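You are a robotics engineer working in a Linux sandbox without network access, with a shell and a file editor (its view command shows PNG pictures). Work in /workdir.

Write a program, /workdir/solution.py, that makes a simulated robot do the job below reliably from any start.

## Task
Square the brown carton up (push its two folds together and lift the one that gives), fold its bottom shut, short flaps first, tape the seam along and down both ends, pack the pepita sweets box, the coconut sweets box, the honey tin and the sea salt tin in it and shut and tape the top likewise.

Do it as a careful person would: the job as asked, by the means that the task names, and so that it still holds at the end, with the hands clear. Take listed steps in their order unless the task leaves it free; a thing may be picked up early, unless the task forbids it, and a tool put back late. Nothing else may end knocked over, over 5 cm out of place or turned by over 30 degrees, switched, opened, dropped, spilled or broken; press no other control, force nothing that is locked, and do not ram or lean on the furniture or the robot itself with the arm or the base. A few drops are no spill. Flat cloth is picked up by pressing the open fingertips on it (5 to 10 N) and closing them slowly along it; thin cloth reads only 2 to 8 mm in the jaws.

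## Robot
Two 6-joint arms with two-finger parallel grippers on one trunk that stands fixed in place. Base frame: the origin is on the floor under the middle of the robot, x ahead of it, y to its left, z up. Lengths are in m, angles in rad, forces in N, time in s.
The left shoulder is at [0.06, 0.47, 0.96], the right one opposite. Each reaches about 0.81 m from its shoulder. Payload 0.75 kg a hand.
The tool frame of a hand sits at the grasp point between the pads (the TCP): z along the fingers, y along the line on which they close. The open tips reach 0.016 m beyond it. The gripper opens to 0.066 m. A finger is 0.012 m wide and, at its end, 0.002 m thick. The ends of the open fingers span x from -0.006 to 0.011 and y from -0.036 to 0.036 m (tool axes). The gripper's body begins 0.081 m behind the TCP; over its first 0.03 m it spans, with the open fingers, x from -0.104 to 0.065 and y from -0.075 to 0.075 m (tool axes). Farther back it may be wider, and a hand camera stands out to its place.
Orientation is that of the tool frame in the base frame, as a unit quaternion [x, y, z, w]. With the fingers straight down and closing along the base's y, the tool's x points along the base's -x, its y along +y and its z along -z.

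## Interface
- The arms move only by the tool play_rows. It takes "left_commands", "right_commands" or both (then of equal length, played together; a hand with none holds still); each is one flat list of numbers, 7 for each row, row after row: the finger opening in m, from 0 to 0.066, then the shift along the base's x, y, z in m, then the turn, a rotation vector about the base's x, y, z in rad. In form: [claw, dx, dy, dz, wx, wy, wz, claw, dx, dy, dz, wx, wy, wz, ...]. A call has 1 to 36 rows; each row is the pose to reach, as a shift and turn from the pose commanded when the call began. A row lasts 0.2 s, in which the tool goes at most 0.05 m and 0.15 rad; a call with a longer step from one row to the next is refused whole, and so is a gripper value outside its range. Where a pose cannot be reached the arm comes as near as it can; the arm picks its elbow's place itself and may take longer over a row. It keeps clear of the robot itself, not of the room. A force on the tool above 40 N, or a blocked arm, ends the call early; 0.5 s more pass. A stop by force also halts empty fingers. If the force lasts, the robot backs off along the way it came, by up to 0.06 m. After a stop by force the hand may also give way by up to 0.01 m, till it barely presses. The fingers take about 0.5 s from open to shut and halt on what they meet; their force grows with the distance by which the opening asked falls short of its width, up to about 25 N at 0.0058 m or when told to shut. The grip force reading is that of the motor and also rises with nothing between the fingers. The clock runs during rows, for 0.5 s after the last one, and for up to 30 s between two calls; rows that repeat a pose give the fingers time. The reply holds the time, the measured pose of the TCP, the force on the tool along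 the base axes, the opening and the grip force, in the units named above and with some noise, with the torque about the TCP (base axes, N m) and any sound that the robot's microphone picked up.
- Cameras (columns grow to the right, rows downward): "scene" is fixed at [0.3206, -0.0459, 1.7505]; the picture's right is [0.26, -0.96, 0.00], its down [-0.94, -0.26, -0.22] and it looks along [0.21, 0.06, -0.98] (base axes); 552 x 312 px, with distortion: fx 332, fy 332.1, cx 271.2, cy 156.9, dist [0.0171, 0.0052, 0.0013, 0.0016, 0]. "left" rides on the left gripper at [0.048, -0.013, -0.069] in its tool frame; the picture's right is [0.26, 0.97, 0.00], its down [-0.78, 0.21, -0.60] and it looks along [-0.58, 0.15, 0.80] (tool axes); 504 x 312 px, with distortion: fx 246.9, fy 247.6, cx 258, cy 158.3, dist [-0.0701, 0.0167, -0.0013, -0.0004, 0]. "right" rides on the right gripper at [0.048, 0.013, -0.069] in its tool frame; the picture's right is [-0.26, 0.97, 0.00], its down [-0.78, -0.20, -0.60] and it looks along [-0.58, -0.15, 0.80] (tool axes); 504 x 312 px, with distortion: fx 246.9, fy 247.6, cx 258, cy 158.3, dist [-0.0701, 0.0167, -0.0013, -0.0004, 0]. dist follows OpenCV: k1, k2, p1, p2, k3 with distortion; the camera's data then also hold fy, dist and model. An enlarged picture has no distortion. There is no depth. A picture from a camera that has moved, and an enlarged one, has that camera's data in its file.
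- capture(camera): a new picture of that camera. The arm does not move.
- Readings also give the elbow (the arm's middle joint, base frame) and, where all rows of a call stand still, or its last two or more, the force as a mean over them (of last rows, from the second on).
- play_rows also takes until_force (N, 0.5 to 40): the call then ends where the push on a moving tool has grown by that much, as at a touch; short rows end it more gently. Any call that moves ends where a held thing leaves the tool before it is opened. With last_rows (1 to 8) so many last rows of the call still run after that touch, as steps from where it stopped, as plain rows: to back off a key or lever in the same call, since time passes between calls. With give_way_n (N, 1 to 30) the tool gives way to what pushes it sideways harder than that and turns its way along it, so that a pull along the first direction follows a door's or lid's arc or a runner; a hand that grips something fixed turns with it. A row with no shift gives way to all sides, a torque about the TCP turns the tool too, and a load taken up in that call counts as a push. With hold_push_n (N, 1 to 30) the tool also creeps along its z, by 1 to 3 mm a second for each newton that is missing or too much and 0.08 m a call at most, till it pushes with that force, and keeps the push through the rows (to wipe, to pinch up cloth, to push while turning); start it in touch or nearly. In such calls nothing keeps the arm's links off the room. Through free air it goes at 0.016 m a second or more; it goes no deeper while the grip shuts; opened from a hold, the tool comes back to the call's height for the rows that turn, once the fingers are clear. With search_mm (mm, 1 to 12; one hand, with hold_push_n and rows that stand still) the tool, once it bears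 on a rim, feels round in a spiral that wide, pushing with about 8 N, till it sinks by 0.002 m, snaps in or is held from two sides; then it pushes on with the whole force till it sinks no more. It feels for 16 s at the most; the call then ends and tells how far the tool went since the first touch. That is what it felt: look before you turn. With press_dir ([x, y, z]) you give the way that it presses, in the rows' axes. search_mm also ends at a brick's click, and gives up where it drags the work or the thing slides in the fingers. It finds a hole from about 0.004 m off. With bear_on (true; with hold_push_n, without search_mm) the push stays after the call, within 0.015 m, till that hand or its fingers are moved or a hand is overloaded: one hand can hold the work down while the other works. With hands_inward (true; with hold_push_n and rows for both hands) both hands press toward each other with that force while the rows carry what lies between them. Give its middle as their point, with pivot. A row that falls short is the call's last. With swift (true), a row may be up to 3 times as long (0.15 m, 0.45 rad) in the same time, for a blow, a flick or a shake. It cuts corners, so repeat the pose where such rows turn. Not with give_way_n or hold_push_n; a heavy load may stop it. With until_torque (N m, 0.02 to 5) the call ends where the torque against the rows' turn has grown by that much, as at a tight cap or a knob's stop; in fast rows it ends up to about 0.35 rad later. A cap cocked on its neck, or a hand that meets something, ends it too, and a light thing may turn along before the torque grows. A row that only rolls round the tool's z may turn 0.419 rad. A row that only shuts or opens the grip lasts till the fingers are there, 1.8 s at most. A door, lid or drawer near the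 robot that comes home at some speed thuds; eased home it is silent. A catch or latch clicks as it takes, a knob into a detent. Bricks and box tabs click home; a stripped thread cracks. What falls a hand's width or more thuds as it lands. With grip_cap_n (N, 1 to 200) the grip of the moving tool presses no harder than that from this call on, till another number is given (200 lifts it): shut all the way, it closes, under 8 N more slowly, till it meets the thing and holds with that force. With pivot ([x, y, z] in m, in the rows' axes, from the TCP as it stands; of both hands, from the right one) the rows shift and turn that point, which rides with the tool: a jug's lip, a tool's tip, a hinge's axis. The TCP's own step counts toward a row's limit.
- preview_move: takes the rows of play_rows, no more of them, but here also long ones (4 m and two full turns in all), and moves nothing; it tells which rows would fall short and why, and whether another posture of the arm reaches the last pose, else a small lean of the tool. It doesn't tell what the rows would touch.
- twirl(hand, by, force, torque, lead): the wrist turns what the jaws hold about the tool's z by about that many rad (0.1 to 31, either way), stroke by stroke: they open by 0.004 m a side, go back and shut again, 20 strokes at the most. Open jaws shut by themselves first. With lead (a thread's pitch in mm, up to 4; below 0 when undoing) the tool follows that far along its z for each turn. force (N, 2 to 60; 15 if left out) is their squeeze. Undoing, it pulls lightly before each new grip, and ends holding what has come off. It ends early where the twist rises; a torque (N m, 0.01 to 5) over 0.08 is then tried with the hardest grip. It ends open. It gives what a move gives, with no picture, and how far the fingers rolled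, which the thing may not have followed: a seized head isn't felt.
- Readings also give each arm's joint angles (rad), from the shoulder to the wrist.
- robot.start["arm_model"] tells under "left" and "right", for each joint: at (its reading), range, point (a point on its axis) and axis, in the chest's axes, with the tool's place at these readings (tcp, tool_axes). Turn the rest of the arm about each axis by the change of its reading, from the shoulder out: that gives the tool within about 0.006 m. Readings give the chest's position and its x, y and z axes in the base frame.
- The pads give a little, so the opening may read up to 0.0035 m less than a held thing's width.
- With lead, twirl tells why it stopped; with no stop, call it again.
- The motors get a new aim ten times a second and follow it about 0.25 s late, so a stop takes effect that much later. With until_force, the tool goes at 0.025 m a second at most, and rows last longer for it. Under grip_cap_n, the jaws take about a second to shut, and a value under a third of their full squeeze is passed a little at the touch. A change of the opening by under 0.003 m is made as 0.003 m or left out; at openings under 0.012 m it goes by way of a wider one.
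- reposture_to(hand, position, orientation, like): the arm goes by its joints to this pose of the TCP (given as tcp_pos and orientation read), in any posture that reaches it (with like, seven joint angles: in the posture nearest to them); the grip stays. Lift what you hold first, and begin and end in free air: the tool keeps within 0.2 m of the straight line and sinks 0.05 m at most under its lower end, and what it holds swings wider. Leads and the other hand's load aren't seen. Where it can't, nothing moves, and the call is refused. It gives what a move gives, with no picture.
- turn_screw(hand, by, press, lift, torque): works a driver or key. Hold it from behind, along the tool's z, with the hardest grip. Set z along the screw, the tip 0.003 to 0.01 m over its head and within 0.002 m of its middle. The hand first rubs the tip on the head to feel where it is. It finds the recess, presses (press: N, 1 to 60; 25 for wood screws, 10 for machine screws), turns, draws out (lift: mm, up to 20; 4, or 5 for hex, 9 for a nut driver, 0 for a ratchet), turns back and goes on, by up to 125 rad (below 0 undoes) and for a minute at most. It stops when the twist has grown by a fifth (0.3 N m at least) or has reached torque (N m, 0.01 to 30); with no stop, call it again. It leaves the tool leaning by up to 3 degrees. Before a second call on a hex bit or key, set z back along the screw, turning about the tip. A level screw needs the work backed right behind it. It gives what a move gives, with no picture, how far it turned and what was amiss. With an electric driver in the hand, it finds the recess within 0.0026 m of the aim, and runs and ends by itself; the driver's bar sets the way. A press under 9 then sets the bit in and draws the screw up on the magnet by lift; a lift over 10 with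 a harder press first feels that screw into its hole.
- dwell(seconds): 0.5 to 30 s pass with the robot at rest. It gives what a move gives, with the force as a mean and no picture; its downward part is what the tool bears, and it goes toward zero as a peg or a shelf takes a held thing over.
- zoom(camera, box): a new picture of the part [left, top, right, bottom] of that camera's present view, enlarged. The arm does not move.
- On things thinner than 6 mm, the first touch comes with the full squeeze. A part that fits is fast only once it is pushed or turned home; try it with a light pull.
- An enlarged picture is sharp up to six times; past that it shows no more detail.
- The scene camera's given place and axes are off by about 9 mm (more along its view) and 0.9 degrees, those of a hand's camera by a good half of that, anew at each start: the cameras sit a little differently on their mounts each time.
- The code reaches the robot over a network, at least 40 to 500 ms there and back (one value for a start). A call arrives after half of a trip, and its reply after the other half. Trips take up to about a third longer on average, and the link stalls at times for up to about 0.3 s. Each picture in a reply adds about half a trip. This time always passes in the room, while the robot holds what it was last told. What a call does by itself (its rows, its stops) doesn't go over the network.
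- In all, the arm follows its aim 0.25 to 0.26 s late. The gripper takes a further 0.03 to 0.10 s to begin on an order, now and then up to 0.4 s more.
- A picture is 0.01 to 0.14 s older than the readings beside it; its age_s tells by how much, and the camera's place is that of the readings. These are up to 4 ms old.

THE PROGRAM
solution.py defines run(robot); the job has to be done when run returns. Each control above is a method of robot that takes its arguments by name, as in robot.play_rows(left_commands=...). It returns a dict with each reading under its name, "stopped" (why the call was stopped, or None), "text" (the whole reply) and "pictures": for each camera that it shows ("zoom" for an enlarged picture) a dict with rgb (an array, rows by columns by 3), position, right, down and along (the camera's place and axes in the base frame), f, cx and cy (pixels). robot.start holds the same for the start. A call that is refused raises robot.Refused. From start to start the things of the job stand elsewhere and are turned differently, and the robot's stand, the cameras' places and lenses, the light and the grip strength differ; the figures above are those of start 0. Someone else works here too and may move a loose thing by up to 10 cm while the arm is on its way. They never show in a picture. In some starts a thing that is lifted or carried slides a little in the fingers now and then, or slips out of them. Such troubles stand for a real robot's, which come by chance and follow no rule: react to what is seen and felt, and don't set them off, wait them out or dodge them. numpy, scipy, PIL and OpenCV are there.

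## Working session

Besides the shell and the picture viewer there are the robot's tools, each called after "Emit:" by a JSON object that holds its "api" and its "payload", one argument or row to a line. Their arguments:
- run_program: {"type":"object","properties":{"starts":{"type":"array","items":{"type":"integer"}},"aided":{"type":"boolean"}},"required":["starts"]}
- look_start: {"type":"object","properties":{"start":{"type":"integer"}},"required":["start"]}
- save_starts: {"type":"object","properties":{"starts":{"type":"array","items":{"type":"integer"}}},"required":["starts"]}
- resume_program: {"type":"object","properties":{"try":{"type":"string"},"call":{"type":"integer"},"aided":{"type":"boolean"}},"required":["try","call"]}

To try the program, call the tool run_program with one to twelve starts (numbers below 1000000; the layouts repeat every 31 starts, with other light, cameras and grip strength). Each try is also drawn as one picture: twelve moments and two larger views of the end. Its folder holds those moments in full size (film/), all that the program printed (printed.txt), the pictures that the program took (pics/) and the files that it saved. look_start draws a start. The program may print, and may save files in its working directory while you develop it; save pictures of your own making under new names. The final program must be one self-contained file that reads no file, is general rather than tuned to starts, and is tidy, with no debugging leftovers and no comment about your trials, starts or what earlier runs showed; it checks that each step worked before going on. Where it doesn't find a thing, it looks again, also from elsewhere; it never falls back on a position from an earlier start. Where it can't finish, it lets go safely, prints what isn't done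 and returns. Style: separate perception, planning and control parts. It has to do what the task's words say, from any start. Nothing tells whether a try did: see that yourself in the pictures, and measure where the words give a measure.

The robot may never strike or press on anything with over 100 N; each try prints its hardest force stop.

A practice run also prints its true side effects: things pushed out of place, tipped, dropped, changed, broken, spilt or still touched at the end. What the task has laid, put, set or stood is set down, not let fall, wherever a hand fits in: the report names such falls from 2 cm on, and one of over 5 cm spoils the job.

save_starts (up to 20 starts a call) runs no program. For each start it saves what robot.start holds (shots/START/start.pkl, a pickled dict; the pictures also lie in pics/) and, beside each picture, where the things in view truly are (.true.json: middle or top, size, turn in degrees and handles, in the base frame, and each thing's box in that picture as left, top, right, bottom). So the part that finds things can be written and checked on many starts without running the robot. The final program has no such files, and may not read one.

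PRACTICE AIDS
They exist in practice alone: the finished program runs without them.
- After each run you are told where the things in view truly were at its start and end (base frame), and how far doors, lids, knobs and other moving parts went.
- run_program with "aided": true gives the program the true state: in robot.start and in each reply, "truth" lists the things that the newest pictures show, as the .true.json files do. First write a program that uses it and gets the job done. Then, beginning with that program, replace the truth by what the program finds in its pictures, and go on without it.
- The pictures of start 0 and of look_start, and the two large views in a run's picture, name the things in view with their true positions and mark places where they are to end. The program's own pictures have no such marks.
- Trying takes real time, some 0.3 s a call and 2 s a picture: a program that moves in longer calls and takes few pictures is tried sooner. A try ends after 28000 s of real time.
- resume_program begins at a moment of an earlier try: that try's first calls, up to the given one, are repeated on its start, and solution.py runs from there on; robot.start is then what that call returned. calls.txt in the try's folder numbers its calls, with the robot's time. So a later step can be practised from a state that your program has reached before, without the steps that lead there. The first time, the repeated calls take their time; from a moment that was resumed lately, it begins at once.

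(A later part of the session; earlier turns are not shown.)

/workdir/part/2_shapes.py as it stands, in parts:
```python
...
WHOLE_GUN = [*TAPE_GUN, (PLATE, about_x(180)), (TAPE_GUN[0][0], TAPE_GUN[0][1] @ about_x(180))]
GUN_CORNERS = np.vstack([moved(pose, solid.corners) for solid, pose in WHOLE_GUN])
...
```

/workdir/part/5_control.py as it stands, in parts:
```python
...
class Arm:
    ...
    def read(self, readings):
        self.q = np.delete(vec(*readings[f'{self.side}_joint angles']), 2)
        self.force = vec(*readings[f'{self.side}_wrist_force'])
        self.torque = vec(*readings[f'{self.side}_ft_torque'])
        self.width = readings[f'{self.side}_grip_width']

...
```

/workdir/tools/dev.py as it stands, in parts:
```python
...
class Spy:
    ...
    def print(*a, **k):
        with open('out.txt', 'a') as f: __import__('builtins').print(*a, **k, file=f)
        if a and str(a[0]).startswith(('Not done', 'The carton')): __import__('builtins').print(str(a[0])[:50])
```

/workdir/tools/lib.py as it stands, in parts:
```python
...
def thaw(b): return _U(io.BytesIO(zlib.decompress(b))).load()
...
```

Emit:
{"api": "resume_program", "payload": {
  "try": "094_start22",
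  "call": 102,
  "aided": true
}}

```text
start 22: the program crashed; ended at 481 s after 204 calls; force stops 0; side effects: none; picture: runs/097_start22/film.png
truly, at the start (base frame, m): brown carton middle [0.411, -0.177, 0.732], turned -98.0 degrees; pepita sweets box middle [0.572, 0.102, 0.753], turned -167.0 degrees; brown carton inside top [0.367, -0.171, 0.803], turned -98.0 degrees; coconut sweets box middle [0.444, 0.163, 0.758], turned -159.0 degrees; honey tin middle [0.545, 0.194, 0.759], turned -163.0 degrees; sea salt tin middle [0.472, 0.072, 0.759], turned -163.0 degrees; brown carton left wall middle [0.416, -0.147, 0.738], turned to 2.0 degrees (shut 90.0, open 0.0); brown carton left bottom flap middle [0.334, -0.135, 0.738], turned to 0.0 degrees (shut 90.0, open 0.0); brown carton front bottom flap middle [0.326, -0.164, 0.732], turned to 0.0 degrees (shut 90.0, open 0.0); brown carton left top flap middle [0.497, -0.159, 0.738], turned to 0.0 degrees (shut 90.0, open 0.0); brown carton front top flap middle [0.497, -0.19, 0.732], turned to 0.0 degrees (shut 90.0, open 0.0); brown carton back wall middle [0.391, -0.316, 0.741], turned to 178.0 degrees (shut 90.0, open 0.0); brown carton back bottom flap middle [0.305, -0.303, 0.741], turned to 0.0 degrees (shut 90.0, open 0.0); parts board middle [0.511, 0.133, 0.734], turned -163.0 degrees; brown carton back top flap middle [0.476, -0.328, 0.741], turned to 0.0 degrees (shut 90.0, open 0.0); carton leaflet middle [0.788, -0.121, 0.863], turned -90.0 degrees
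truly, at the end (base frame, m): brown carton middle [0.411, -0.177, 0.732], turned -98.0 degrees; pepita sweets box middle [0.572, 0.102, 0.753], turned -167.0 degrees; brown carton inside top [0.367, -0.171, 0.803], turned -98.0 degrees; coconut sweets box middle [0.444, 0.163, 0.758], turned -159.0 degrees; honey tin middle [0.545, 0.194, 0.759], turned -163.0 degrees; sea salt tin middle [0.472, 0.072, 0.759], turned -163.0 degrees; red tape gun middle [0.438, -0.602, 0.759], turned -1.0 degrees; brown carton back top flap middle [0.476, -0.328, 0.741], turned to 0.0 degrees (shut 90.0, open 0.0); brown carton back wall middle [0.391, -0.316, 0.741], turned to 178.0 degrees (shut 90.0, open 0.0); brown carton back bottom flap middle [0.305, -0.303, 0.741], turned to 0.0 degrees (shut 90.0, open 0.0); brown carton front top flap middle [0.497, -0.19, 0.732], turned to 0.0 degrees (shut 90.0, open 0.0)
truly, parts that move: brown carton left wall turns from 90 (shut) to 0 (open) degrees: 2 at the start, 2 to 2 on the way, 2 at the end; brown carton left bottom flap turns from 90 (shut) to 0 (open) degrees: 0 at the start, 0 to 0 on the way, 0 at the end; brown carton front bottom flap turns from 90 (shut) to 0 (open) degrees: 0 at the start, 0 to 0 on the way, 0 at the end; brown carton left top flap turns from 90 (shut) to 0 (open) degrees: 0 at the start, 0 to 0 on the way, 0 at the end; brown carton front top flap turns from 90 (shut) to 0 (open) degrees: 0 at the start, 0 to 0 on the way, 0 at the end; brown carton back wall turns from 90 (shut) to 0 (open) degrees: 178 at the start, 178 to 178 on the way, 178 at the end; brown carton back bottom flap turns from 90 (shut) to 0 (open) degrees: 0 at the start, 0 to 0 on the way, 0 at the end; brown carton back top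 flap turns from 90 (shut) to 0 (open) degrees: 0 at the start, 0 to 0 on the way, 0 at the end
Traceback (most recent call last):
  File "solution.py", line 2769, in run
    mark('end')
    ~~~~^^^^^^^
  File "solution.py", line 2715, in mark
    DEV['marks'][DEV['n']] = freeze((DEV['job'], DEV['truth'])); DEV['log'][-1].setdefault('tags', []).append(tag)
                             ~~~~~~^^^^^^^^^^^^^^^^^^^^^^^^^^^^
  File "solution.py", line 2680, in freeze
    b = io.BytesIO(); _P(b).dump(o); return zlib.compress(b.getvalue())
                      ~~~~~~~~~~^^^
AttributeError: Can't get local object 'main.<locals>.<lambda>'
```

```bash
cd /workdir && cat runs/097*/out.txt | cut -c1-200
```

```text
f51 75 press 16 w 0.035 z 0.0049 | [-35.   0.] -1 F [ 6. -0. 11.] w 0.035 | [-5. 31.] -1 F [ 1. -4. 12.] w 0.035
75 press 7 w 0.035 z 0.0042 | [-34.  -1.] -1 F [ 5. -1.  6.] w 0.035 | [-3. 34.] 0 F [ 0. -3.  5.] w 0.035
75 pinch 6 w 0.028 z 0.0041 | [-35.   1.] -1 F [4. 0. 5.] w 0.028 | [-3. 33.] -1 F [ 0. -3.  6.] w 0.028
55 press 16 w 0.035 z 0.0074 | [-37.   2.] 1 F [ 5. -0. 10.] w 0.035 | [-3. 29.] 0 F [ 1. -4. 12.] w 0.035
55 press 7 w 0.035 z 0.0073 | [-35.   1.] -1 F [ 4. -1.  6.] w 0.036 | [-1. 30.] -1 F [ 2. -4. 10.] w 0.035
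55 pinch 6 w 0.028 z 0.0070 | [-41.   2.] 1 F [2. 0. 6.] w 0.028 | [-1. 30.] -1 F [ 1. -4.  8.] w 0.028
40 press 16 w 0.035 z 0.0079 | [-1.  0.] 0 F [ 1. -1. 14.] w 0.035 | [0. 0.] 0 F [ 2. -2. 13.] w 0.035
40 press 7 w 0.035 z 0.0074 | [0. 0.] 0 F [ 1. -0.  7.] w 0.035 | [0. 0.] 0 F [ 0. -1.  9.] w 0.035
40 pinch 6 w 0.027 z 0.0080 | [-38.   2.] 0 F [ 2. -1.  6.] w 0.027 | [-4. 35.] -1 F [ 0. -4.  6.] w 0.027
25 press 16 w 0.035 z 0.0095 | [0. 0.] -1 F [ 0.  0. 14.] w 0.035 | [0. 1.] -1 F [ 1.  1. 15.] w 0.035
25 press 7 w 0.035 z 0.0087 | [0. 0.] -1 F [ 0. -0. 10.] w 0.035 | [0. 0.] -1 F [ 1. -1.  8.] w 0.035
25 pinch 6 w 0.028 z 0.0086 | [-38.   0.] -1 F [4. 1. 8.] w 0.028 | [-3. 33.] -2 F [ 0. -4.  8.] w 0.027
```

```bash
cd /workdir && sed -n '/^def pressing_box/,/^def [a-z_]*(.*):$/p;/^def pressing_flat/,/^def [a-z_]*(.*):$/p' part/4_strokes.py; cat > /tmp/t20.py <<'EOF'
exec(open('/workdir/tools/lib.py').read())
print(len(GUN_CORNERS),[len(s.edges) for s,p in WHOLE_GUN])
for d in sorted(glob.glob('runs/0[789]*/log.bin')):
    try: log=thaw(open(d,'rb').read())[0]
    except Exception: continue
    es=[e for e in log if 'hand_over' in e.get('where','') and 'drag' in e['where'] and e['where'].endswith('move') and 'arms' in e]
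    if es:
        f=lambda e:[t['centre'][:2] for t in e.get('truth',[]) if 'box' in t['name']]
        print(d[5:17],'pitch %.0f'%np.degrees(np.arcsin(-es[1]['arms']['left'][0][2,2])),f(es[0]),f(es[3]))
EOF
python3 /tmp/t20.py
```

```text
def pressing_flat(lean):
    return shift(-0.02, -0.15, 2.8 * CARD) @ aimed(0, 90 - lean)


# From the flat carton's frame to that of the squared one, which lies with its bottom toward the robot.
LYING = shift(0, -0.1, HALF_WIDE + CARD / 2) @ about_y(-90) @ about_z(90)
ON_FLAPS, ON_BOTTOM = HALF_HIGH + FLAP, HALF_HIGH + CARD


def pinch(carton, flap, along, depth, lean, roll):
def pressing_box(name, pitch):
    """The fingertips press on a box's lid, so near its far edge that it does not tip as they draw it along."""
    _, half_width, height = GOODS[name].corners.max(0)
    return shift(0, half_width - 0.01, height + 0.001) @ aimed(90, pitch)


def lifted_across(start, end, height=0.065):
210 [120, 112, 288, 264, 121, 120]
079_start14/ pitch 48 [[0.507, 0.2], [0.648, 0.172]] [[0.507, 0.2], [0.591, 0.239]]
```

```bash
cd /workdir && ls part && wc -l part/*.py && diff -rq part backup/part_096; ls runs | tail -8; nproc
```

```text
0_geometry.py
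1_perception.py
2_shapes.py
3_planning.py
4_strokes.py
4z_plans.py
5_control.py
6_lookout.py
7_job.py
   193 part/0_geometry.py
   228 part/1_perception.py
   414 part/2_shapes.py
   172 part/3_planning.py
   336 part/4_strokes.py
   260 part/4z_plans.py
   306 part/5_control.py
   207 part/6_lookout.py
   541 part/7_job.py
  2657 total
095_start21
095_start22
095_start23
096_start24
096_start25
096_start26
096_start27
097_start22
2
```

```bash
cd /workdir && cat part/4z_plans.py
```

```text
HULL = np.array(list(itertools.product(np.linspace(-0.105, 0.105, 7), np.linspace(-0.075, 0.075, 5),
                                       (-ON_FLAPS, -ON_BOTTOM, 0.03, ON_FLAPS))))


def by_nearness(poses, start):
    """Upright poses, ordered by how little they are shifted and turned from the start."""
    return sorted(poses, key=lambda pose: length(place_of(pose - start)[:2])
                  + 0.002 * abs(wrapped(yaw_of(pose) - yaw_of(start))))


def grid(xs, ys, z, yaws):
    return [upright(x, y, z, yaw) for x, y, yaw in itertools.product(xs, ys, yaws)]


def in_and_out(path):
    """A hand's path with its way in before it grasps, and its way out after it has let go."""
    return joined(backed(path[0], 0.06), path, backed(path[-1], 0.06))


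class Plans:
    """Chooses, among the ways to do a piece of work, one that suits this room."""

    def __init__(self, planner, table_z, table_front):
        self.planner, self.table_z, self.table_front = planner, table_z, table_front

    def ease(self, side, path, opening=0.0, touching=('carton',), carried=()):
        return self.planner.rated(side, path, opening, touching, carried)[0]

    def room(self, poses, overhang=0.0):
        """The ease with which the carton fits on the table in these poses."""
        points = moved(poses, HULL)
        low = points[..., 2] < self.table_z + 0.02
        return min(self.planner.distances(points, ('table', 'carton')).min() / 0.025,
                   (points[low][:, 0].min(initial=9) - self.table_front + overhang + 0.015) / 0.02)

    def retreat(self, side, pose, opening):
        """The pose to which a hand best goes straight to get clear of whatever it is at."""
        def gain(end):
            q = self.planner.arms[side].postures_at(np.linspace(pose, end, 8))
            in_reach = ((q[1:] > JOINT_LOW) & (q[1:] < JOINT_HIGH)).all()
            gaps = self.planner.clearance(side, q, opening, other_arm=True) if in_reach else -1
            return np.minimum(gaps, 0.03).mean() - 0.02 * length(place_of(end - pose))

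        return max((raised(backed(pose, back), up) for back in (0, 0.03, 0.07) for up in (0, 0.03, 0.07, 0.15)), key=gain)

    def stroke_ease(self, stroke, path):
        return self.ease(stroke.side, path, stroke.opening, ('carton', 'tape gun')[:1 + bool(stroke.carried)],
                         stroke.carried)

    def stroke(self, name, pose):
        return easiest(STROKES[name].paths, lambda path: self.stroke_ease(STROKES[name], pose @ path), name)

    def work_ease(self, pose, late=False):
        """The ease of shutting and taping the carton in this pose, and of turning it over if it stands on its flaps.

        Late in the work, when its short flaps are folded, it may overhang the table but must leave reach to spare.
        """
        on_flaps = pose[2, 3] - self.table_z > 0.1
        strokes = [(stroke, spun(pose, 0.008 * late, 0, 0) if stroke.carried else pose)
                   for name, stroke in (STROKES if on_flaps else SEALING).items() if not (late and name in SHORT_FOLDS)]
        return least(itertools.chain([self.room(pose, 0.02 * (late or not on_flaps))], (
            most(self.stroke_ease(stroke, place @ path) for path in stroke.paths) for stroke, place in strokes)))

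    def work_pose(self, height, late=False):
        poses = grid(np.arange(0.38, 0.58, 0.015), np.arange(-0.22, -0.03, 0.02), self.table_z + height,
                     range(-24, 10, 3))
        return easiest(by_nearness(poses, upright(0.44, -0.1, 0, -4)), lambda pose: self.work_ease(pose, late),
                       'work on the carton')

    def stand_up_paths(self, lying, standing, twists=(0,)):
        """The right hand's paths to stand the carton up. A twisted pinch first turns the carton as it lies."""
        for twist in twists:
            edge = place_of(lying.pose @ pinch(lying, NEAR, 0, 0.012, 0, 0))
            poses = standing_up(at(edge) @ about_z(twist) @ at(-edge) @ lying.pose, standing)
            if self.room(poses[1:], 0.05) > 0.2:
                for roll, (lean, along) in itertools.product((0, 180), PINCH_LEANS):
                    yield poses @ pinch(lying, NEAR, along, 0.022, lean, roll)

    def stand_up(self, lying, standing):
        return easiest(self.stand_up_paths(lying, standing, (0, -8, -15, 8)), lambda path: 1.5 * self.pinch_ease(path),
                       'stand the carton up')

    def pinch_ease(self, path):
        return self.ease('right', joined(backed(path[0], 0.045), path), 0.04)

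    def fold_ease(self, side, path):
        return min(self.ease(side, path) / 0.45, 1)

    def dragging_flat(self, flat):
        """The right hand's path to bring the flat carton where both hands get at its folds, or None if they do."""
        def ease(pose):
            corners = moved(pose @ FLAT_CARTON[0][1], FLAT_CARTON[0][0].edges[:, 0])
            return least(itertools.chain(
                [(moved(pose, [(0, -0.17, 0)])[0, 0] - self.table_front - 0.07) / 0.01,
                 1 if pose is flat else self.planner.distances(corners, ('table', 'carton')).min() / 0.02],
                (most(self.fold_ease(side, opening_up(side, hold, pose)) for hold in FOLD_HOLDS) for side in SIDES)))

        steps = np.arange(-0.12, 0.121, 0.02)
        pose = easiest([flat] + by_nearness(np.array(grid(steps, steps, 0, [0])) @ flat, flat), ease, 'open the carton')
        if pose is not flat:
            return easiest([slid(flat, pose) @ pressing_flat(lean) for lean in (0, 10, 20)],
                           lambda path: self.ease('right', hovering(path), OPEN), 'move the flat carton')
        return None

    def squaring(self, flat, standing):
        """Where to slide the opened carton so that it can be stood up, and each hand's hold in its fold."""
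        holds = {side: [(hold, later) for hold in FOLD_HOLDS if self.fold_ease(side, opening_up(side, hold, flat)) > 0.2
                        for later in (hold, (52, 18, hold[2]), (54, 30, hold[2]))] for side in SIDES}

        def eases(bed):
            yield self.room(standing_up(bed @ LYING, standing), 0.04)
            yield 2 * most(map(self.pinch_ease, self.stand_up_paths(Carton(bed @ LYING), standing)))
            for side in SIDES:
                yield most(self.fold_ease(side, squaring(side, hold, flat, bed)) for hold in holds[side])

        beds = grid(np.arange(0.4, 0.57, 0.02), np.arange(-0.24, -0.05, 0.03), self.table_z, (-24, -12, 0, 12))
        bed = easiest([flat] + by_nearness(np.array(beds) @ shift(y=0.1), flat), lambda bed: least(eases(bed)),
                      'square the carton up')
        return bed, {side: easiest(holds[side], lambda hold: self.fold_ease(side, squaring(side, hold, flat, bed)),
                                   'hold the folds') for side in SIDES}

    def shifting(self, carton, end):
        """The right hand's path as it slides the standing carton by one of its flaps."""
        return easiest([slid(carton.pose, end) @ pinch(carton, flap, 0, 0.04 - 0.0006 * abs(lean), lean, roll)
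                        for lean in (0, 18, -18, 30, -30) for flap in (RIGHT, NEAR) for roll in (0, 180)],
                       self.pinch_ease, 'shift the carton')

    def gun_room(self, poses):
        return min(self.planner.distances(moved(poses, GUN_CORNERS), ('table', 'tape gun')).min() / 0.03,
                   (poses[..., 0, 3].min() - self.table_front - 0.03) / 0.02)

    def gun_aside(self, gun):
        """A place for the tape gun that leaves more room for the work."""
        def ease(spot):
            return min(self.gun_room(spot), self.ease('right', slid(gun, spot) @ ON_HANDLE, 0.05, ['tape gun']))

        spots = [spun(gun, dx, dy, 0) for dy in (-0.11, -0.08, -0.05) for dx in (0, -0.04, 0.04)]
        return easiest(spots, ease, 'move the tape gun')

    def hoisting_spot(self, gun, carton_pose):
        """Where to slide the tape gun, well away from the table's edge, to be hoisted and carried through the stroke."""
        def eases(spot):
            there, back = carrying_gun(spot, carton_pose)
            yield self.gun_room(slid(gun, spot, 4)[1:])
            yield self.ease('right', joined(slid(gun, spot), hoisting(spot)) @ ON_HANDLE, 0.03, ['tape gun'])
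            yield 2 * self.ease('right', there, 0.03, ['tape gun'], CARRIED_GUN)
            yield 2 * self.ease('right', back, 0.03, ['tape gun'], CARRIED_GUN)
            yield 4 * self.ease('right', joined(hoisting(spot) @ ON_HANDLE, there, carton_pose @ taping(), back),
                                0.03, ['tape gun', 'carton'])

        spots = grid(np.arange(0.34, 0.59, 0.04), np.arange(-0.68, -0.35, 0.04), gun[2, 3], (-30, -15, 0, 15))
        return easiest(by_nearness(spots, upright(gun[0, 3], -0.52, 0, 0)), lambda spot: least(eases(spot)),
                       'take up the tape gun')

    def righting_gun(self, gun, rest, place):
        """The spot near its place to which a fallen tape gun is slid by its handle, and the right hand's path.

        A gun that is tipped rolls back until its handle touches down, for which that has to be over the table.
        """
        x, y, _ = place_of(place)
        if rest != 'plate':
            x, y = max(x, self.table_front + 0.25), y + 0.08
        spots = grid(x + vec(0, -0.03, 0.03), y + vec(0, 0.04, -0.04, -0.08), gun[2, 3], (0, -15, 15))
        return easiest(((spot, righting(gun, rest, spot, tip, aimed(0, pitch, turn))) for spot in spots
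                        if self.gun_room(slid(gun, spot)[3:] @ GUN_RESTS[rest]) > 0
                        for tip in TIPPING[rest] for pitch in (90, 70, 110, 50) for turn in (0, 180)),
                       lambda way: 2 * self.ease('right', in_and_out(way[1]), 0.04, ['tape gun']),
                       'take the tape gun by its handle')

    def drawing_gun(self, gun, rest, place):
        """The right hand's path as it presses on a fallen tape gun and draws it toward its place."""
        resting = gun @ GUN_RESTS[rest]
        tape, own = TAPE_GUN[3]
        top = np.r_[place_of(resting @ own)[:2], moved(resting @ own, tape.corners)[:, 2].max()]
        outward, onward = (math.degrees(math.atan2(way[1], way[0])) for way in (
            top - place_of(self.planner.arms['right'].kinematics.mount), place_of(place - gun)))
        steps = [at(0.1 * about_z(onward + aside)[:3, 0]) for aside in (0, 30, -30, 60, -60)]
        return easiest([joined(np.eye(4), step) @ at(top) @ aimed(outward, pitch) for step in steps
                        if self.gun_room(step @ resting) > 0 for pitch in range(70, 10, -10)],
                       lambda path: 2 * self.ease('right', hovering(path), 0.035, ['tape gun']), 'get at the tape gun')

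    def tape_legs(self, carton_pose):
        def ease(flatter):
            return 4 * self.stroke_ease(STROKES['tape the seam'], carton_pose @ taping(flatter))

        return tape_legs(easiest((10, 7, 4, 0), ease, 'tape the seam'))

    def turning(self, start):
        """Where the carton is set down once it is turned over, and each hand's path in two parts."""
        def paths(name, end):
            side = STROKES[name].side
            return [(start @ path, turning_over(side, path, start, end, sense))
                    for path in STROKES[name].paths for sense in (1, -1)[:1 + (side == 'right')]]

        def ease(name, parts):
            return self.stroke_ease(STROKES[name], joined(*parts))

        names, steps = ('bear the carton', 'turn the carton'), np.arange(-0.06, 0.061, 0.02)
        below = raised(start, ON_BOTTOM - ON_FLAPS)
        end = easiest(by_nearness(np.array(grid(steps, steps, 0, [0])) @ below, below), lambda end: least(itertools.chain(
            [self.room(end, 0.01)], (1.5 * most(ease(name, parts) for parts in paths(name, end)) for name in names))),
            'turn the carton over')
        return end, {STROKES[name].side: easiest(paths(name, end), lambda parts: ease(name, parts), name)
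                     for name in names}

    def packing_pose(self):
        """A place for the open carton, so far to the right that the goods can be handed over beside it."""
        poses = grid(np.arange(0.42, 0.57, 0.02), np.arange(-0.34, -0.21, 0.02), self.table_z + ON_BOTTOM, (6, 15))
        return easiest(by_nearness(poses, upright(0.47, -0.3, 0, 12)), lambda pose: least(itertools.chain(
            [self.room(pose)], (self.ease('right', pose @ slot.path, OPEN) for slot in SLOTS.values()))),
            'pack the carton')

    def packing_ease(self, name, path):
        return min(self.ease('right', joined(backed(path[0], 0.06), path), OPEN, [*GOODS, 'carton']),
                   self.ease('right', joined(backed(path[0], 0.06), path[:2]), OPEN, [name]))

    def packings(self, name, pose, carton_pose):
        return [packing(name, same, carton_pose) for same in alike(name, pose)]

    def within_reach(self, name, pose, carton_pose):
        """The ease with which the right hand packs one of the goods from this pose."""
        return most(self.packing_ease(name, path) for path in self.packings(name, pose, carton_pose))

    def pack(self, name, pose, carton_pose):
        return easiest(self.packings(name, pose, carton_pose), lambda path: self.packing_ease(name, path),
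                       f'pack the {name}')

    def handing_ease(self, name, path):
        return self.ease('left', in_and_out(path), OPEN, [name])

    def grips(self, name, pose):
        """The ways for the left hand to take one of the goods: each a pose that looks the same, and a hold."""
        return [(same, hold) for hold in holds_on(name) for same in alike(name, pose)
                if self.handing_ease(name, hovering([same @ hold], 0.065)[::-1]) > 0.3]

    def dragging_box(self, name, pose):
        """The left hand's path to draw a box nearer that is too far off to be grasped."""
        outward = place_of(pose - self.planner.arms['left'].kinematics.mount)
        pose = max(alike(name, pose), key=lambda same: same[:3, 1] @ outward)
        return easiest([slid(pose, pose @ shift(y=-0.09)) @ pressing_box(name, pitch) for pitch in range(60, 20, -6)],
                       lambda path: self.ease('left', hovering(path), 0.035, [name]), f'get at the {name}')

    def handing_over(self, name, pose, carton_pose):
        """The left hand's path as it sets one of the goods down where the right hand gets at it."""
        def paths(spot):
            outline = moved(spot, GOODS[name].edges[:, 0])
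            if (self.planner.distances(outline, ('table', name)).min() > 0.012
                    and self.within_reach(name, spot, carton_pose) > 0.5):
                ends = [spot] if name.endswith('box') else []
                for (same, hold), turn in itertools.product(grips, (0, 180) if ends else (0, 20, -20)):
                    end = (spot if ends else at(place_of(spot - same)) @ same) @ about_z(turn)
                    yield lifted_across(same, end) @ hold

        grips = self.grips(name, pose)
        spots = grid(np.arange(max(0.33, self.table_front + 0.05), 0.56, 0.03), np.arange(-0.12, 0.08, 0.02),
                     self.table_z, (-20, 0, 20, 40) if name.endswith('box') else [0])
        return easiest((path for spot in by_nearness(spots, upright(0.38, -0.02, 0, 5)) for path in paths(spot)),
                       lambda path: 1.5 * self.handing_ease(name, path), f'hand the {name} over')
```

```bash
cd /workdir && cat part/7_job.py
```

```text
# ======================================================================================================
# The job
# ======================================================================================================

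TRIES = 5


class Job:
    def __init__(self, robot):
        self.rig = Rig(robot)
        self.planner = Planner(self.rig.arms)
        self.lookout = Lookout(self.rig, self.planner)
        self.left, self.right = self.rig.arms.values()
        self.plans = Plans(self.planner, NOMINAL_TABLE_Z, 0.0)
        self.carton = self.gun_home = self.gun_place = None
        self.gun_fallen = False
        self.setbacks = self.strips = 0

    def attempt(self, step, *arguments):
        """Do a step. After a setback the hands withdraw, and the step begins again from what is seen then."""
        for self.setbacks in range(TRIES):
            try:
                step(*arguments)
                return True
            except Setback as setback:
                print(f'Setback: {setback}')
                self.withdraw()
        return False

    def withdraw(self, sides=SIDES):
        for side in sides:
            arm = self.rig.arms[side]
            with contextlib.suppress(Setback):
                if arm.width > arm.opening + 0.0005:
                    self.rig.grip(side, min(arm.width + 0.02, OPEN))
                arm.hold_nothing()
                self.rig.move(side, self.plans.retreat(side, arm.goal, arm.opening), 0.06)
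            with contextlib.suppress(Setback):
                self.lookout.go(side, RESTING)

    def approach(self, side, path, opening, touching=('carton',)):
        """Bring a hand to the start of a path, in a posture from which it can follow all of it."""
        ease, q = self.planner.rated(side, path, opening, touching)
        if ease < -0.3:
            raise Setback(f'the {side} hand has no room or reach')
        self.rig.arms[side].opening = opening
        self.lookout.go(side, q)

    def grasp(self, side, name, path, opening, width, force=200, clear=0.06, leeway=0.007):
        """Close a hand on a thing of about this width at the start of the path along which it is to go."""
        self.approach(side, joined(backed(path[0], clear), path), opening, [name, 'carton'])
        self.rig.move(side, backed(path[0], 0.8 * clear))
        self.rig.settle(side)
        self.lookout.confirm(name, [side], leeway)
        self.rig.move(side, path[0], 0.06)
        self.rig.settle(side)
        if name in GOODS:
            self.lookout.confirm(name, [side])
        self.rig.grip(side, 0, force)
        if abs(self.rig.arms[side].width + 0.002 - width) > 0.005:
            raise Setback(f'the {side} hand has missed the {name}')

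    def let_go(self, side, opening, clear=0.06):
        self.rig.grip(side, opening)
        self.rig.move(side, backed(self.rig.arms[side].goal, clear))

    def drag(self, side, name, path, opening, force=6):
        """Press the fingertips on a thing and draw it along. Gives the shift."""
        self.approach(side, hovering(path), opening, [name])
        self.lookout.confirm(name, [side], 0.015)
        self.rig.move(side, path[0], 0.06)
        self.rig.move(side, path[0], push=-force * Z)
        self.rig.move(side, path, 0.06, -force * Z)
        self.rig.move(side, raised(path[-1], 0.05))
        return path[-1] @ inverse(path[0])

    def squeeze(self, paths, force, speed=0.05):
        """Lead both hands along their paths while they push toward each other. Gives their distance."""
        toward = unit(place_of(joined(paths['right'])[-1] - joined(paths['left'])[-1]))
        self.rig.follow(paths, speed, {'left': force * toward, 'right': -force * toward})
        return length(place_of(self.left.pose - self.right.pose))

    def look_around(self):
        self.lookout.survey()
        self.plans = Plans(self.planner, self.lookout.table_z, self.lookout.table_front)
        self.gun_home = self.gun_place = self.lookout.poses['tape gun']

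    def find_carton(self, *how, **options):
        self.lookout.note('carton', self.carton.shape, self.carton.pose)
        self.carton = self.lookout.find_carton(self.carton, *how, **options)

    def find_released_carton(self):
        """Look for the carton when nothing holds its long flaps, which may have sprung up again."""
        held = self.carton
        self.note_flaps({flap: min(held.upper[flap], SPRUNG) for flap in (LEFT, RIGHT)})
        self.find_carton(others=[held] * (held.upper != self.carton.upper))

    def find_gun(self):
        """The tape gun's pose. If it has fallen, it is first brought back to its place and onto its plate."""
        if not self.gun_fallen:
            yaws = yaw_of(self.lookout.poses['tape gun']) + np.arange(-50, 51, 10)
            with contextlib.suppress(Unseen):
                return self.lookout.find('tape gun', TAPE_GUN, ['right'], yaws, 0.17, 0.43)
        self.gun_fallen = True
        for _ in range(12):
            gun, rest = self.lookout.find_fallen_gun(self.gun_place)
            if rest == 'plate' and length(place_of(gun - self.gun_place)) < 0.1 and abs(yaw_of(gun)) < 30:
                self.gun_fallen = False
                return gun
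            try:
                self.fetch_gun(gun, rest)
            except NoWay:
                raise
            except Setback as setback:
                print(f'Setback: {setback}')
            self.withdraw(['right'])
        raise Setback('the tape gun cannot be set right')

    def fetch_gun(self, gun, rest):
        """Slide and tip a fallen tape gun by its handle, or draw it nearer if that is out of reach."""
        try:
            spot, path = self.plans.righting_gun(gun, rest, self.gun_place)
        except NoWay:
            drawn = self.drag('right', 'tape gun', self.plans.drawing_gun(gun, rest, self.gun_place), 0.035, 16)
            self.lookout.note('tape gun', resting_gun(rest), drawn @ gun)
            return
        self.grasp('right', 'tape gun', path, 0.052, 0.024 if rest in ('plate', 'hub') else 0.034, leeway=0.014)
        self.lookout.note('tape gun', GUN_IN_ANY_REST, spot)
        self.rig.move('right', path, 0.06)
        self.let_go('right', 0.052)

    def slide_gun(self, gun, spot):
        path = slid(gun, spot) @ ON_HANDLE
        self.grasp('right', 'tape gun', path, 0.05, 0.024)
        self.rig.move('right', path)
        self.let_go('right', 0.05)
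        self.lookout.note('tape gun', TAPE_GUN, spot)

    def make_room(self):
        gun = self.find_gun()
        self.gun_place = self.plans.gun_aside(gun)
        self.slide_gun(gun, self.gun_place)

    def feel_table(self, poses):
        """How much higher than expected each hand, with its closed tips, finds the table under its pose."""
        level = self.lookout.table_z + 0.0012
        down = {side: raised(pose, level - 0.002 - pose[2, 3]) for side, pose in poses.items()}
        self.rig.follow(down, 0.05)
        self.rig.follow(down, pushes=dict.fromkeys(poses, -5 * Z))
        return {side: self.rig.arms[side].pose[2, 3] - level for side in poses}

    def square_up(self):
        flat = self.lookout.find('carton', FLAT_CARTON, SIDES, range(-45, 46, 6), 0.2)
        drag = self.plans.dragging_flat(flat)
        if drag is not None:
            self.lookout.note('carton', FLAT_CARTON, self.drag('right', 'carton', drag, OPEN) @ flat)
            flat = self.lookout.find('carton', FLAT_CARTON, SIDES, range(-45, 46, 6), 0.2)
        bed, holds = self.plans.squaring(flat, self.plans.work_pose(ON_FLAPS))
        for side in SIDES:
            self.approach(side, squaring(side, holds[side], flat, bed), 0)
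        self.lookout.confirm('carton', [])
        mark('folds')  # dev
        lifts = self.feel_table({side: flat @ in_fold(side, holds[side][0], gap=0.014) for side in SIDES})
        lifts['right'] += (0, -0.0015, 0.0015)[self.setbacks % 3]

        def folds(wall, gap=0.0):
            return {side: raised(flat @ in_fold(side, holds[side][0], wall, gap=gap), lifts[side]) for side in SIDES}

        for gap in (0.009, 0.005):
            self.rig.follow(folds(2, gap), 0.03)
            self.rig.settle(*SIDES, tolerance=0.0007)
        misses = dict.fromkeys(SIDES, 0.0)
        for _ in range(3):
            self.rig.follow({side: raised(path, -misses[side]) for side, path in folds(2, (0.005, -0.001)).items()}, 0.02)
            errors = {side: self.rig.arms[side].pose[2, 3] - pose[2, 3] for side, pose in folds(2).items()}
            print('seat', [round(float(e * 1e3), 1) for e in errors.values()], end=' ')  # dev
            if max(map(abs, errors.values())) < 0.0008:
                break
            misses = {side: misses[side] + 0.8 * errors[side] for side in SIDES}
        span = self.squeeze({side: raised(path, -misses[side]) for side, path in folds([2, 2, 2, 2.5]).items()}, 12)
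        self.squeeze(folds(15), 12, 0.025)
        gain = span - self.squeeze(folds(30), 8)
        state('30 %.4f %.4f' % (span, gain))  # dev
        if not 0.004 < gain < 0.022:
            self.squeeze(folds([15, 3]), 8)
            self.squeeze(folds(2, 0.01), 0)
            raise Setback('the fold has not given')
        self.squeeze(folds([40, 50]), 4)
        self.squeeze(folds([60, 70, LIFTED]), 4)
        paths = {side: overbending(side, holds[side], flat, bed) for side in SIDES}
        for i, force in enumerate((4, 4, 4, 2, 1, 0, 0)):
            self.squeeze({side: raised(paths[side][i], lifts[side]) for side in SIDES}, force, 0.07)
            if i == 2:
                self.rig.wait(12)
        self.rig.follow({side: backed(arm.goal, 0.04) for side, arm in self.rig.arms.items()})
        self.carton = Carton(bed @ LYING)

    def stand_up(self):
        standing = Carton(self.plans.work_pose(ON_FLAPS))
        self.find_carton(others=[standing] * bool(self.setbacks))
        if not self.carton.stands:
            lying, path = self.carton, self.plans.stand_up(self.carton, standing.pose)
            self.grasp('right', 'carton', path, 0.04, CARD, clear=0.045)
            self.rig.move('right', path, 0.08)
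            state('up')  # dev
            self.let_go('right', 0.03, 0.045)
            self.carton = standing
            self.find_carton(others=[lying])
        if not self.carton.stands:
            raise Setback('the carton has fallen back')

    def begin(self, name):
        """Bring the hand that does a stroke over its start. Gives the rest of its path."""
        side, opening = STROKES[name][:2]
        path = self.carton.pose @ self.plans.stroke(name, self.carton.pose)
        self.approach(side, path, opening)
        self.rig.settle(side)
        return path[1:]

    def bear_down(self, side, path, pushes):
        """Lead a hand that pushes on a flap through its poses, harder where it lags behind."""
        for pose, push in zip(path, pushes):
            for effort in (1, 1.35):
                self.rig.move(side, pose, 0.05, effort * (push if np.ndim(push) else -push * Z))
                lag = self.rig.arms[side].pose[2, 3] - pose[2, 3]
                if lag < 0.007:
                    break
            if lag > 0.016:
                raise Setback('a flap has jammed')

    def fold_long(self, flap, path):
        borne = np.array(RIGHT_FOLD)[:, :1] > self.carton.upper[flap] - 15 * (self.carton.upper[flap] < 15)
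        self.bear_down(SIDES[flap == RIGHT], path, borne * LONG_PUSHES @ (self.carton.pose @ HINGES[flap])[:3, :3].T)
        self.note_flaps({flap: 90})

    def note_flaps(self, angles):
        self.carton = self.carton._replace(upper=tuple(angles.get(*item) for item in enumerate(self.carton.upper)))
        self.lookout.note('carton', self.carton.shape, self.carton.pose)

    def fold_short(self, flap, name):
        side, path = STROKES[name].side, self.begin(name)
        self.lookout.confirm('carton', [])
        self.bear_down(side, path, SHORT_PUSHES)
        self.rig.move(side, easing_off(path))
        self.note_flaps({flap: 48})
        self.find_carton(SIDES, 0.05)
        compare('creased'); mark('creased')  # dev
        if self.carton.upper[flap] < 30:
            raise Setback(f'could not {name}')

    def nip_near_flap(self, deeper):
        """Bend the near flap so far into the carton that it springs back no farther than to shut."""
        path = raised(self.begin('nip the near flap'), -deeper)
        self.lookout.confirm('carton', ['right'])
        self.rig.move('right', path[:3], 0.06)
        self.bear_down('right', path[3:5], (4, 4))
        self.rig.settle('right', tolerance=0.002)
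        self.rig.move('right', path[4], push=-2 * Z)
        self.rig.grip('right', 0.017)
        self.rig.wait(6)
        state('nipped %.4f' % self.right.width)  # dev
        self.rig.grip('right', ASTRIDE)
        self.rig.move('right', raised(path[4], 0.1))
        self.note_flaps({NEAR: 90})
        self.find_carton(SIDES, 0.05)
        compare('nipped'); mark('nipped')  # dev

    def fold_short_flaps(self, height):
        for flap, name in ((FAR, 'fold the far flap'), (NEAR, 'fold the near flap')):
            if self.carton.upper[flap] < 30:
                self.keep_in_reach(height)
                self.fold_short(flap, name)
        for deeper in (0, 0.004, 0.008, 0.012):
            if self.carton.upper[NEAR] < 85:
                self.keep_in_reach(height)
                self.nip_near_flap(deeper)
        if self.carton.upper[NEAR] < 84:
            raise Setback('the near flap does not stay down')
        self.keep_in_reach(height, late=True)

    def hold_far_flap(self):
        """The right hand brings the far flap down while the left backs the carton. Gives where it came from."""
        back, far = self.begin('back the carton'), self.begin('hold the far flap')
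        start = self.right.goal
        self.lookout.confirm('carton', ['right'])
        self.rig.move('left', back, 0.05)
        self.bear_down('right', far, (0, 0, 1, 3, 4.5))
        self.rig.settle('right', tolerance=0.002)
        self.rig.move('left', backed(back[-1], 0.03))
        self.note_flaps({FAR: 95})
        return start

    def fold_long_flaps(self):
        """Fold the left flap onto the far one while that is held down, then the right flap, which then holds both."""
        way_out = self.hold_far_flap() if self.carton.upper[RIGHT] < 25 else None
        left = self.begin('fold the left flap')
        if self.carton.upper[LEFT] < 33:
            self.fold_long(LEFT, left)
            self.rig.move('left', left[len(LEFT_FOLD):-5], 0.07)
        self.bear_down('left', left[-5:], (0, 0, 2, 4, 7))
        self.note_flaps({FAR: 90, LEFT: 90})
        state('locked')  # dev
        if way_out is not None:
            self.rig.move('right', joined(backed(self.right.goal, 0.04), raised(way_out, 0.01)))
        self.fold_long(RIGHT, self.begin('fold the right flap'))
        self.rig.follow({'left': raised(left[-1], 0.025), 'right': self.right.goal}, 0.04, {'right': -13 * Z})

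    def hold_flaps(self):
        """The left hand takes over holding the long flaps shut. Gives its later way aside, in the carton's frame."""
        path = self.begin('hold the flaps')
        way_aside = inverse(self.carton.pose) @ path[1:]
        self.bear_down('left', path[:1], [4])
        self.rig.follow({'left': self.left.goal, 'right': self.right.goal}, pushes={'left': -14 * Z})
        self.rig.move('right', self.plans.retreat('right', self.right.goal, 0) if self.right.opening else
                      raised(self.right.goal, 0.06))
        state('held')  # dev
        self.find_carton(['right'], 0.03)
        if min(self.carton.upper[LEFT::2]) < 68:
            raise Setback('a long flap has sprung open')
        return way_aside

    def tape_seam(self, way_aside):
        taper = Taper(self.lookout, self.carton.pose, (0, 0.005, -0.005)[self.setbacks % 3])
        try:
            self.use_gun(taper, self.carton.pose @ way_aside)
        except Slip:
            print('The tape gun has slipped from the hand.')
            self.gun_fallen = True
            self.lookout.lose('tape gun', place_of(self.right.pose))
            self.withdraw()
            for find in (self.find_released_carton, self.find_gun):
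                with contextlib.suppress(Setback):
                    find()
            self.withdraw()
        self.strips += taper.parted
        if not taper.parted or not taper.unbroken and self.strips < 2:      # a second strip need only mend the first
            raise Setback('the strip of tape is not whole')
        self.find_carton()
        if not self.lookout.sees_tape(self.carton):
            raise Setback('the tape has gaps')

    def use_gun(self, taper, way_aside):
        """Take up the tape gun, lay a strip and put the gun down, the last also after a setback."""
        pose, gun = self.carton.pose, self.find_gun()
        spot = self.plans.hoisting_spot(gun, pose)
        sliding, rising = slid(gun, spot) @ ON_HANDLE, hoisting(spot) @ ON_HANDLE
        there, back = carrying_gun(spot, pose)
        self.grasp('right', 'tape gun', joined(sliding, rising, there, pose @ taping(), back), 0.05, 0.024)
        self.lookout.forget('tape gun')
        self.rig.move('right', sliding)
        self.bear_gun(0.4, rising[:-1])
        self.bear_gun(1, joined(rising[-1], there))
        mark('hoisted')  # dev
        try:
            if self.lookout.gun_slide():
                raise Setback('the tape gun has slid in the fingers')
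            self.lay_tape(taper, way_aside)
        except Slip:
            raise
        except Setback as setback:
            print(f'Setback: {setback}')
            self.bear_gun(1, raised(self.right.goal, max(back[0, 2, 3] - self.right.goal[2, 3], 0.01)))
        self.rig.move('left', raised(self.left.goal, 0.06))
        self.put_gun_down(back, rising, sliding)
        self.lookout.note('tape gun', TAPE_GUN, gun)

    def put_gun_down(self, back, rising, sliding):
        def slide():
            return inverse(ON_HANDLE) @ shift(-self.lookout.gun_slide()) @ ON_HANDLE

        self.bear_gun(1, back @ slide())
        lying = joined(rising[::-1], sliding[::-1]) @ slide()
        self.bear_gun(1, lying[0])
        self.bear_gun(0.4, lying[1:len(rising) - 1])
        self.bear_gun(0, lying[len(rising) - 1:])
        self.let_go('right', 0.05)

    def lay_tape(self, taper, way_aside):
        legs = self.plans.tape_legs(self.carton.pose)
        print('flat', legs['down'][0][2], end=' ')  # dev
        if abs(taper.line_up(legs['beside'])) > 8 and self.setbacks < 2:
            raise Setback('the tape gun hangs askew')
        taper.line_up(legs['to the far wall'], swivel=1.3, lean=7)
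        taper.roll(legs['up'], -X, 5.4)
        taper.line_up(legs['to the top'])
        taper.roll(legs['over'], -Z, 8.3)
        self.rig.move('left', self.left.goal)
        self.rig.move('left', way_aside, 0.06)
        taper.roll(legs['along'], -Z, 8.3)
        taper.roll_out(legs['to the edge'], 8.3)
        taper.line_up(legs['to the near wall'])
        taper.roll(legs['down'], X, 5.4)
        taper.cut(legs['cut'])
        taper.fly(legs['off'], joined_on=False)

    def put_gun_back(self):
        for _ in range(3):
            gun = self.find_gun()
            if length(place_of(gun - self.gun_home)) < 0.015 and abs(yaw_of(gun @ inverse(self.gun_home))) < 8:
                return
            self.slide_gun(gun, self.gun_home)
        raise Setback('the tape gun is not in its place')

    def bear_gun(self, share, path):
        """Move the right hand while it bears this share of the tape gun's weight."""
        self.right.load, self.right.carried = [(6, share * GUN_MASS, GUN_BALANCE)], CARRIED_GUN if share else ()
        self.right.contact = place_of(inverse(ON_HANDLE) @ ROLLER) * bool(share)
        self.rig.move('right', path, 0.08)

    def turn_over(self):
        if self.setbacks:
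            self.find_carton()
        if self.carton.lower == SHUT:
            return
        end, paths = self.plans.turning(self.carton.pose)
        for side, opening in zip(SIDES, (0, OPEN)):
            self.approach(side, joined(*paths[side]), opening)
        self.rig.follow({side: paths[side][0][1] for side in SIDES})
        self.rig.settle(*SIDES)
        self.lookout.confirm('carton', [])
        self.rig.follow({side: paths[side][0][2] for side in SIDES}, 0.04)
        span = self.squeeze({side: paths[side][0][[2, 2]] for side in SIDES}, 7)
        state('squeezed %.4f' % span)  # dev
        if self.squeeze({side: paths[side][1][:8] for side in SIDES}, 7, 0.07) < span - 0.015:
            raise Setback('the carton has slipped from between the hands')
        state('turned %.4f' % length(place_of(self.left.pose - self.right.pose)))  # dev
        self.carton = Carton(end, lower=SHUT)
        self.squeeze({side: paths[side][1][8] for side in SIDES}, 7, 0.04)
        self.rig.follow({side: paths[side][1][9] for side in SIDES}, 0.05)
        self.rig.follow({side: paths[side][1][10] for side in SIDES})
        self.find_carton()

    def move_carton(self, end):
        path = self.plans.shifting(self.carton, end)
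        self.grasp('right', 'carton', path, 0.04, CARD)
        self.rig.move('right', path, 0.07)
        self.rig.settle('right')
        self.let_go('right', 0.03)
        self.carton = self.carton._replace(pose=end)
        self.find_carton()
        compare('moved'); mark('moved')  # dev

    def move_for_packing(self):
        if self.setbacks:
            self.find_carton()
        self.move_carton(self.plans.packing_pose())

    def keep_in_reach(self, height, late=False):
        """Bring the carton to the best place for the work, unless it stands nearly as well."""
        ease = self.plans.work_ease(self.carton.pose, late)
        if ease < 0.3:
            best = self.plans.work_pose(height, late)
            if ease < 0.3 * self.plans.work_ease(best, late):
                self.move_carton(best)

    def seal(self, height):
        self.strips *= bool(self.setbacks)
        if self.gun_fallen:
            self.find_gun()
        if self.setbacks or height == ON_BOTTOM:
            self.find_released_carton()
        if max(self.carton.upper[LEFT::2]) < 25:
            self.fold_short_flaps(height)
        self.fold_long_flaps()
        mark('shut')  # dev
        self.tape_seam(self.hold_flaps())

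    @contextlib.contextmanager
    def carrying(self, side, name, path):
        """Take one of the goods at the path's start. After a setback it is set down there again."""
        self.grasp(side, name, path, OPEN, np.ptp(GOODS[name].corners[:, 1]), 9 if name.endswith('box') else 16)
        arm = self.rig.arms[side]
        try:
            yield
        except Setback:
            if arm.width > 0.02:
                self.rig.move(side, joined(raised(arm.goal, path[1, 2, 3] - arm.goal[2, 3]), path[1::-1]), 0.06)
            raise

    def hand_over(self, name, pose):
        self.lookout.go('right', RESTING)
        if not self.plans.grips(name, pose):
            self.lookout.note_good(name, self.drag('left', name, self.plans.dragging_box(name, pose), 0.035) @ pose)
            pose = self.lookout.find_good(name, ['left'])
        path = self.plans.handing_over(name, pose, self.carton.pose)
        with self.carrying('left', name, path):
            self.rig.move('left', path[:-1], 0.08)
            self.rig.move('left', path[-1], 0.05, -2 * Z)
        self.let_go('left', OPEN)
        self.lookout.note_good(name, path[-1] @ inverse(path[0]) @ pose)

    def put_in(self, name):
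        self.lookout.go('left', RESTING)
        path = self.plans.pack(name, self.lookout.find_good(name, ['right']), self.carton.pose)
        with self.carrying('right', name, path):
            self.rig.move('right', path[:3], 0.08)
            self.rig.settle('right')
            self.lookout.confirm('carton', [])
            mark('over')  # dev
            self.bear_down('right', path[3:], (0, 0, 0, 0))
            self.rig.settle('right', tolerance=0.002)
        state('low %.4f' % self.right.width); goods(name)  # dev
        self.rig.grip('right', self.right.width + 0.01)
        self.rig.move('right', joined(raised(path[-1], 0.03), path[4:1:-1]))

    def pack(self, name):
        if self.setbacks:
            self.find_carton()
        with contextlib.suppress(Unseen):      # what is not on the table any more may be in the carton
            pose = self.lookout.find_good(name, ['left'])
            if self.plans.within_reach(name, pose, self.carton.pose) < 0.4:
                self.hand_over(name, pose)
            self.put_in(name)
        self.find_carton(['right'], 0.03)
        self.lookout.find_packed(name)
        goods(name); mark(name)  # dev

    def steps(self):
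        yield 'find the things', self.look_around
        yield 'make room', self.make_room
        yield 'square the carton up', self.square_up
        yield 'stand it up', self.stand_up
        yield 'shut and tape its bottom', self.seal, ON_FLAPS
        yield 'turn it over', self.turn_over
        yield 'move it to be packed', self.move_for_packing
        for name in SLOTS:
            yield f'pack the {name}', self.pack, name
        yield 'shut and tape its top', self.seal, ON_BOTTOM
        yield 'put the tape gun back', self.put_gun_back

    def run(self):
        steps = list(self.steps())
        while steps and self.attempt(*steps[0][1:]):
            mark(steps[0][0]); compare(steps[0][0][:12])  # dev
            print(f'Done: {steps.pop(0)[0]}')
        self.withdraw()
        print('Not done: ' + '; '.join(step[0] for step in steps) if steps else 'The carton is packed and taped shut.')


def run(robot):
    Job(robot).run()
```

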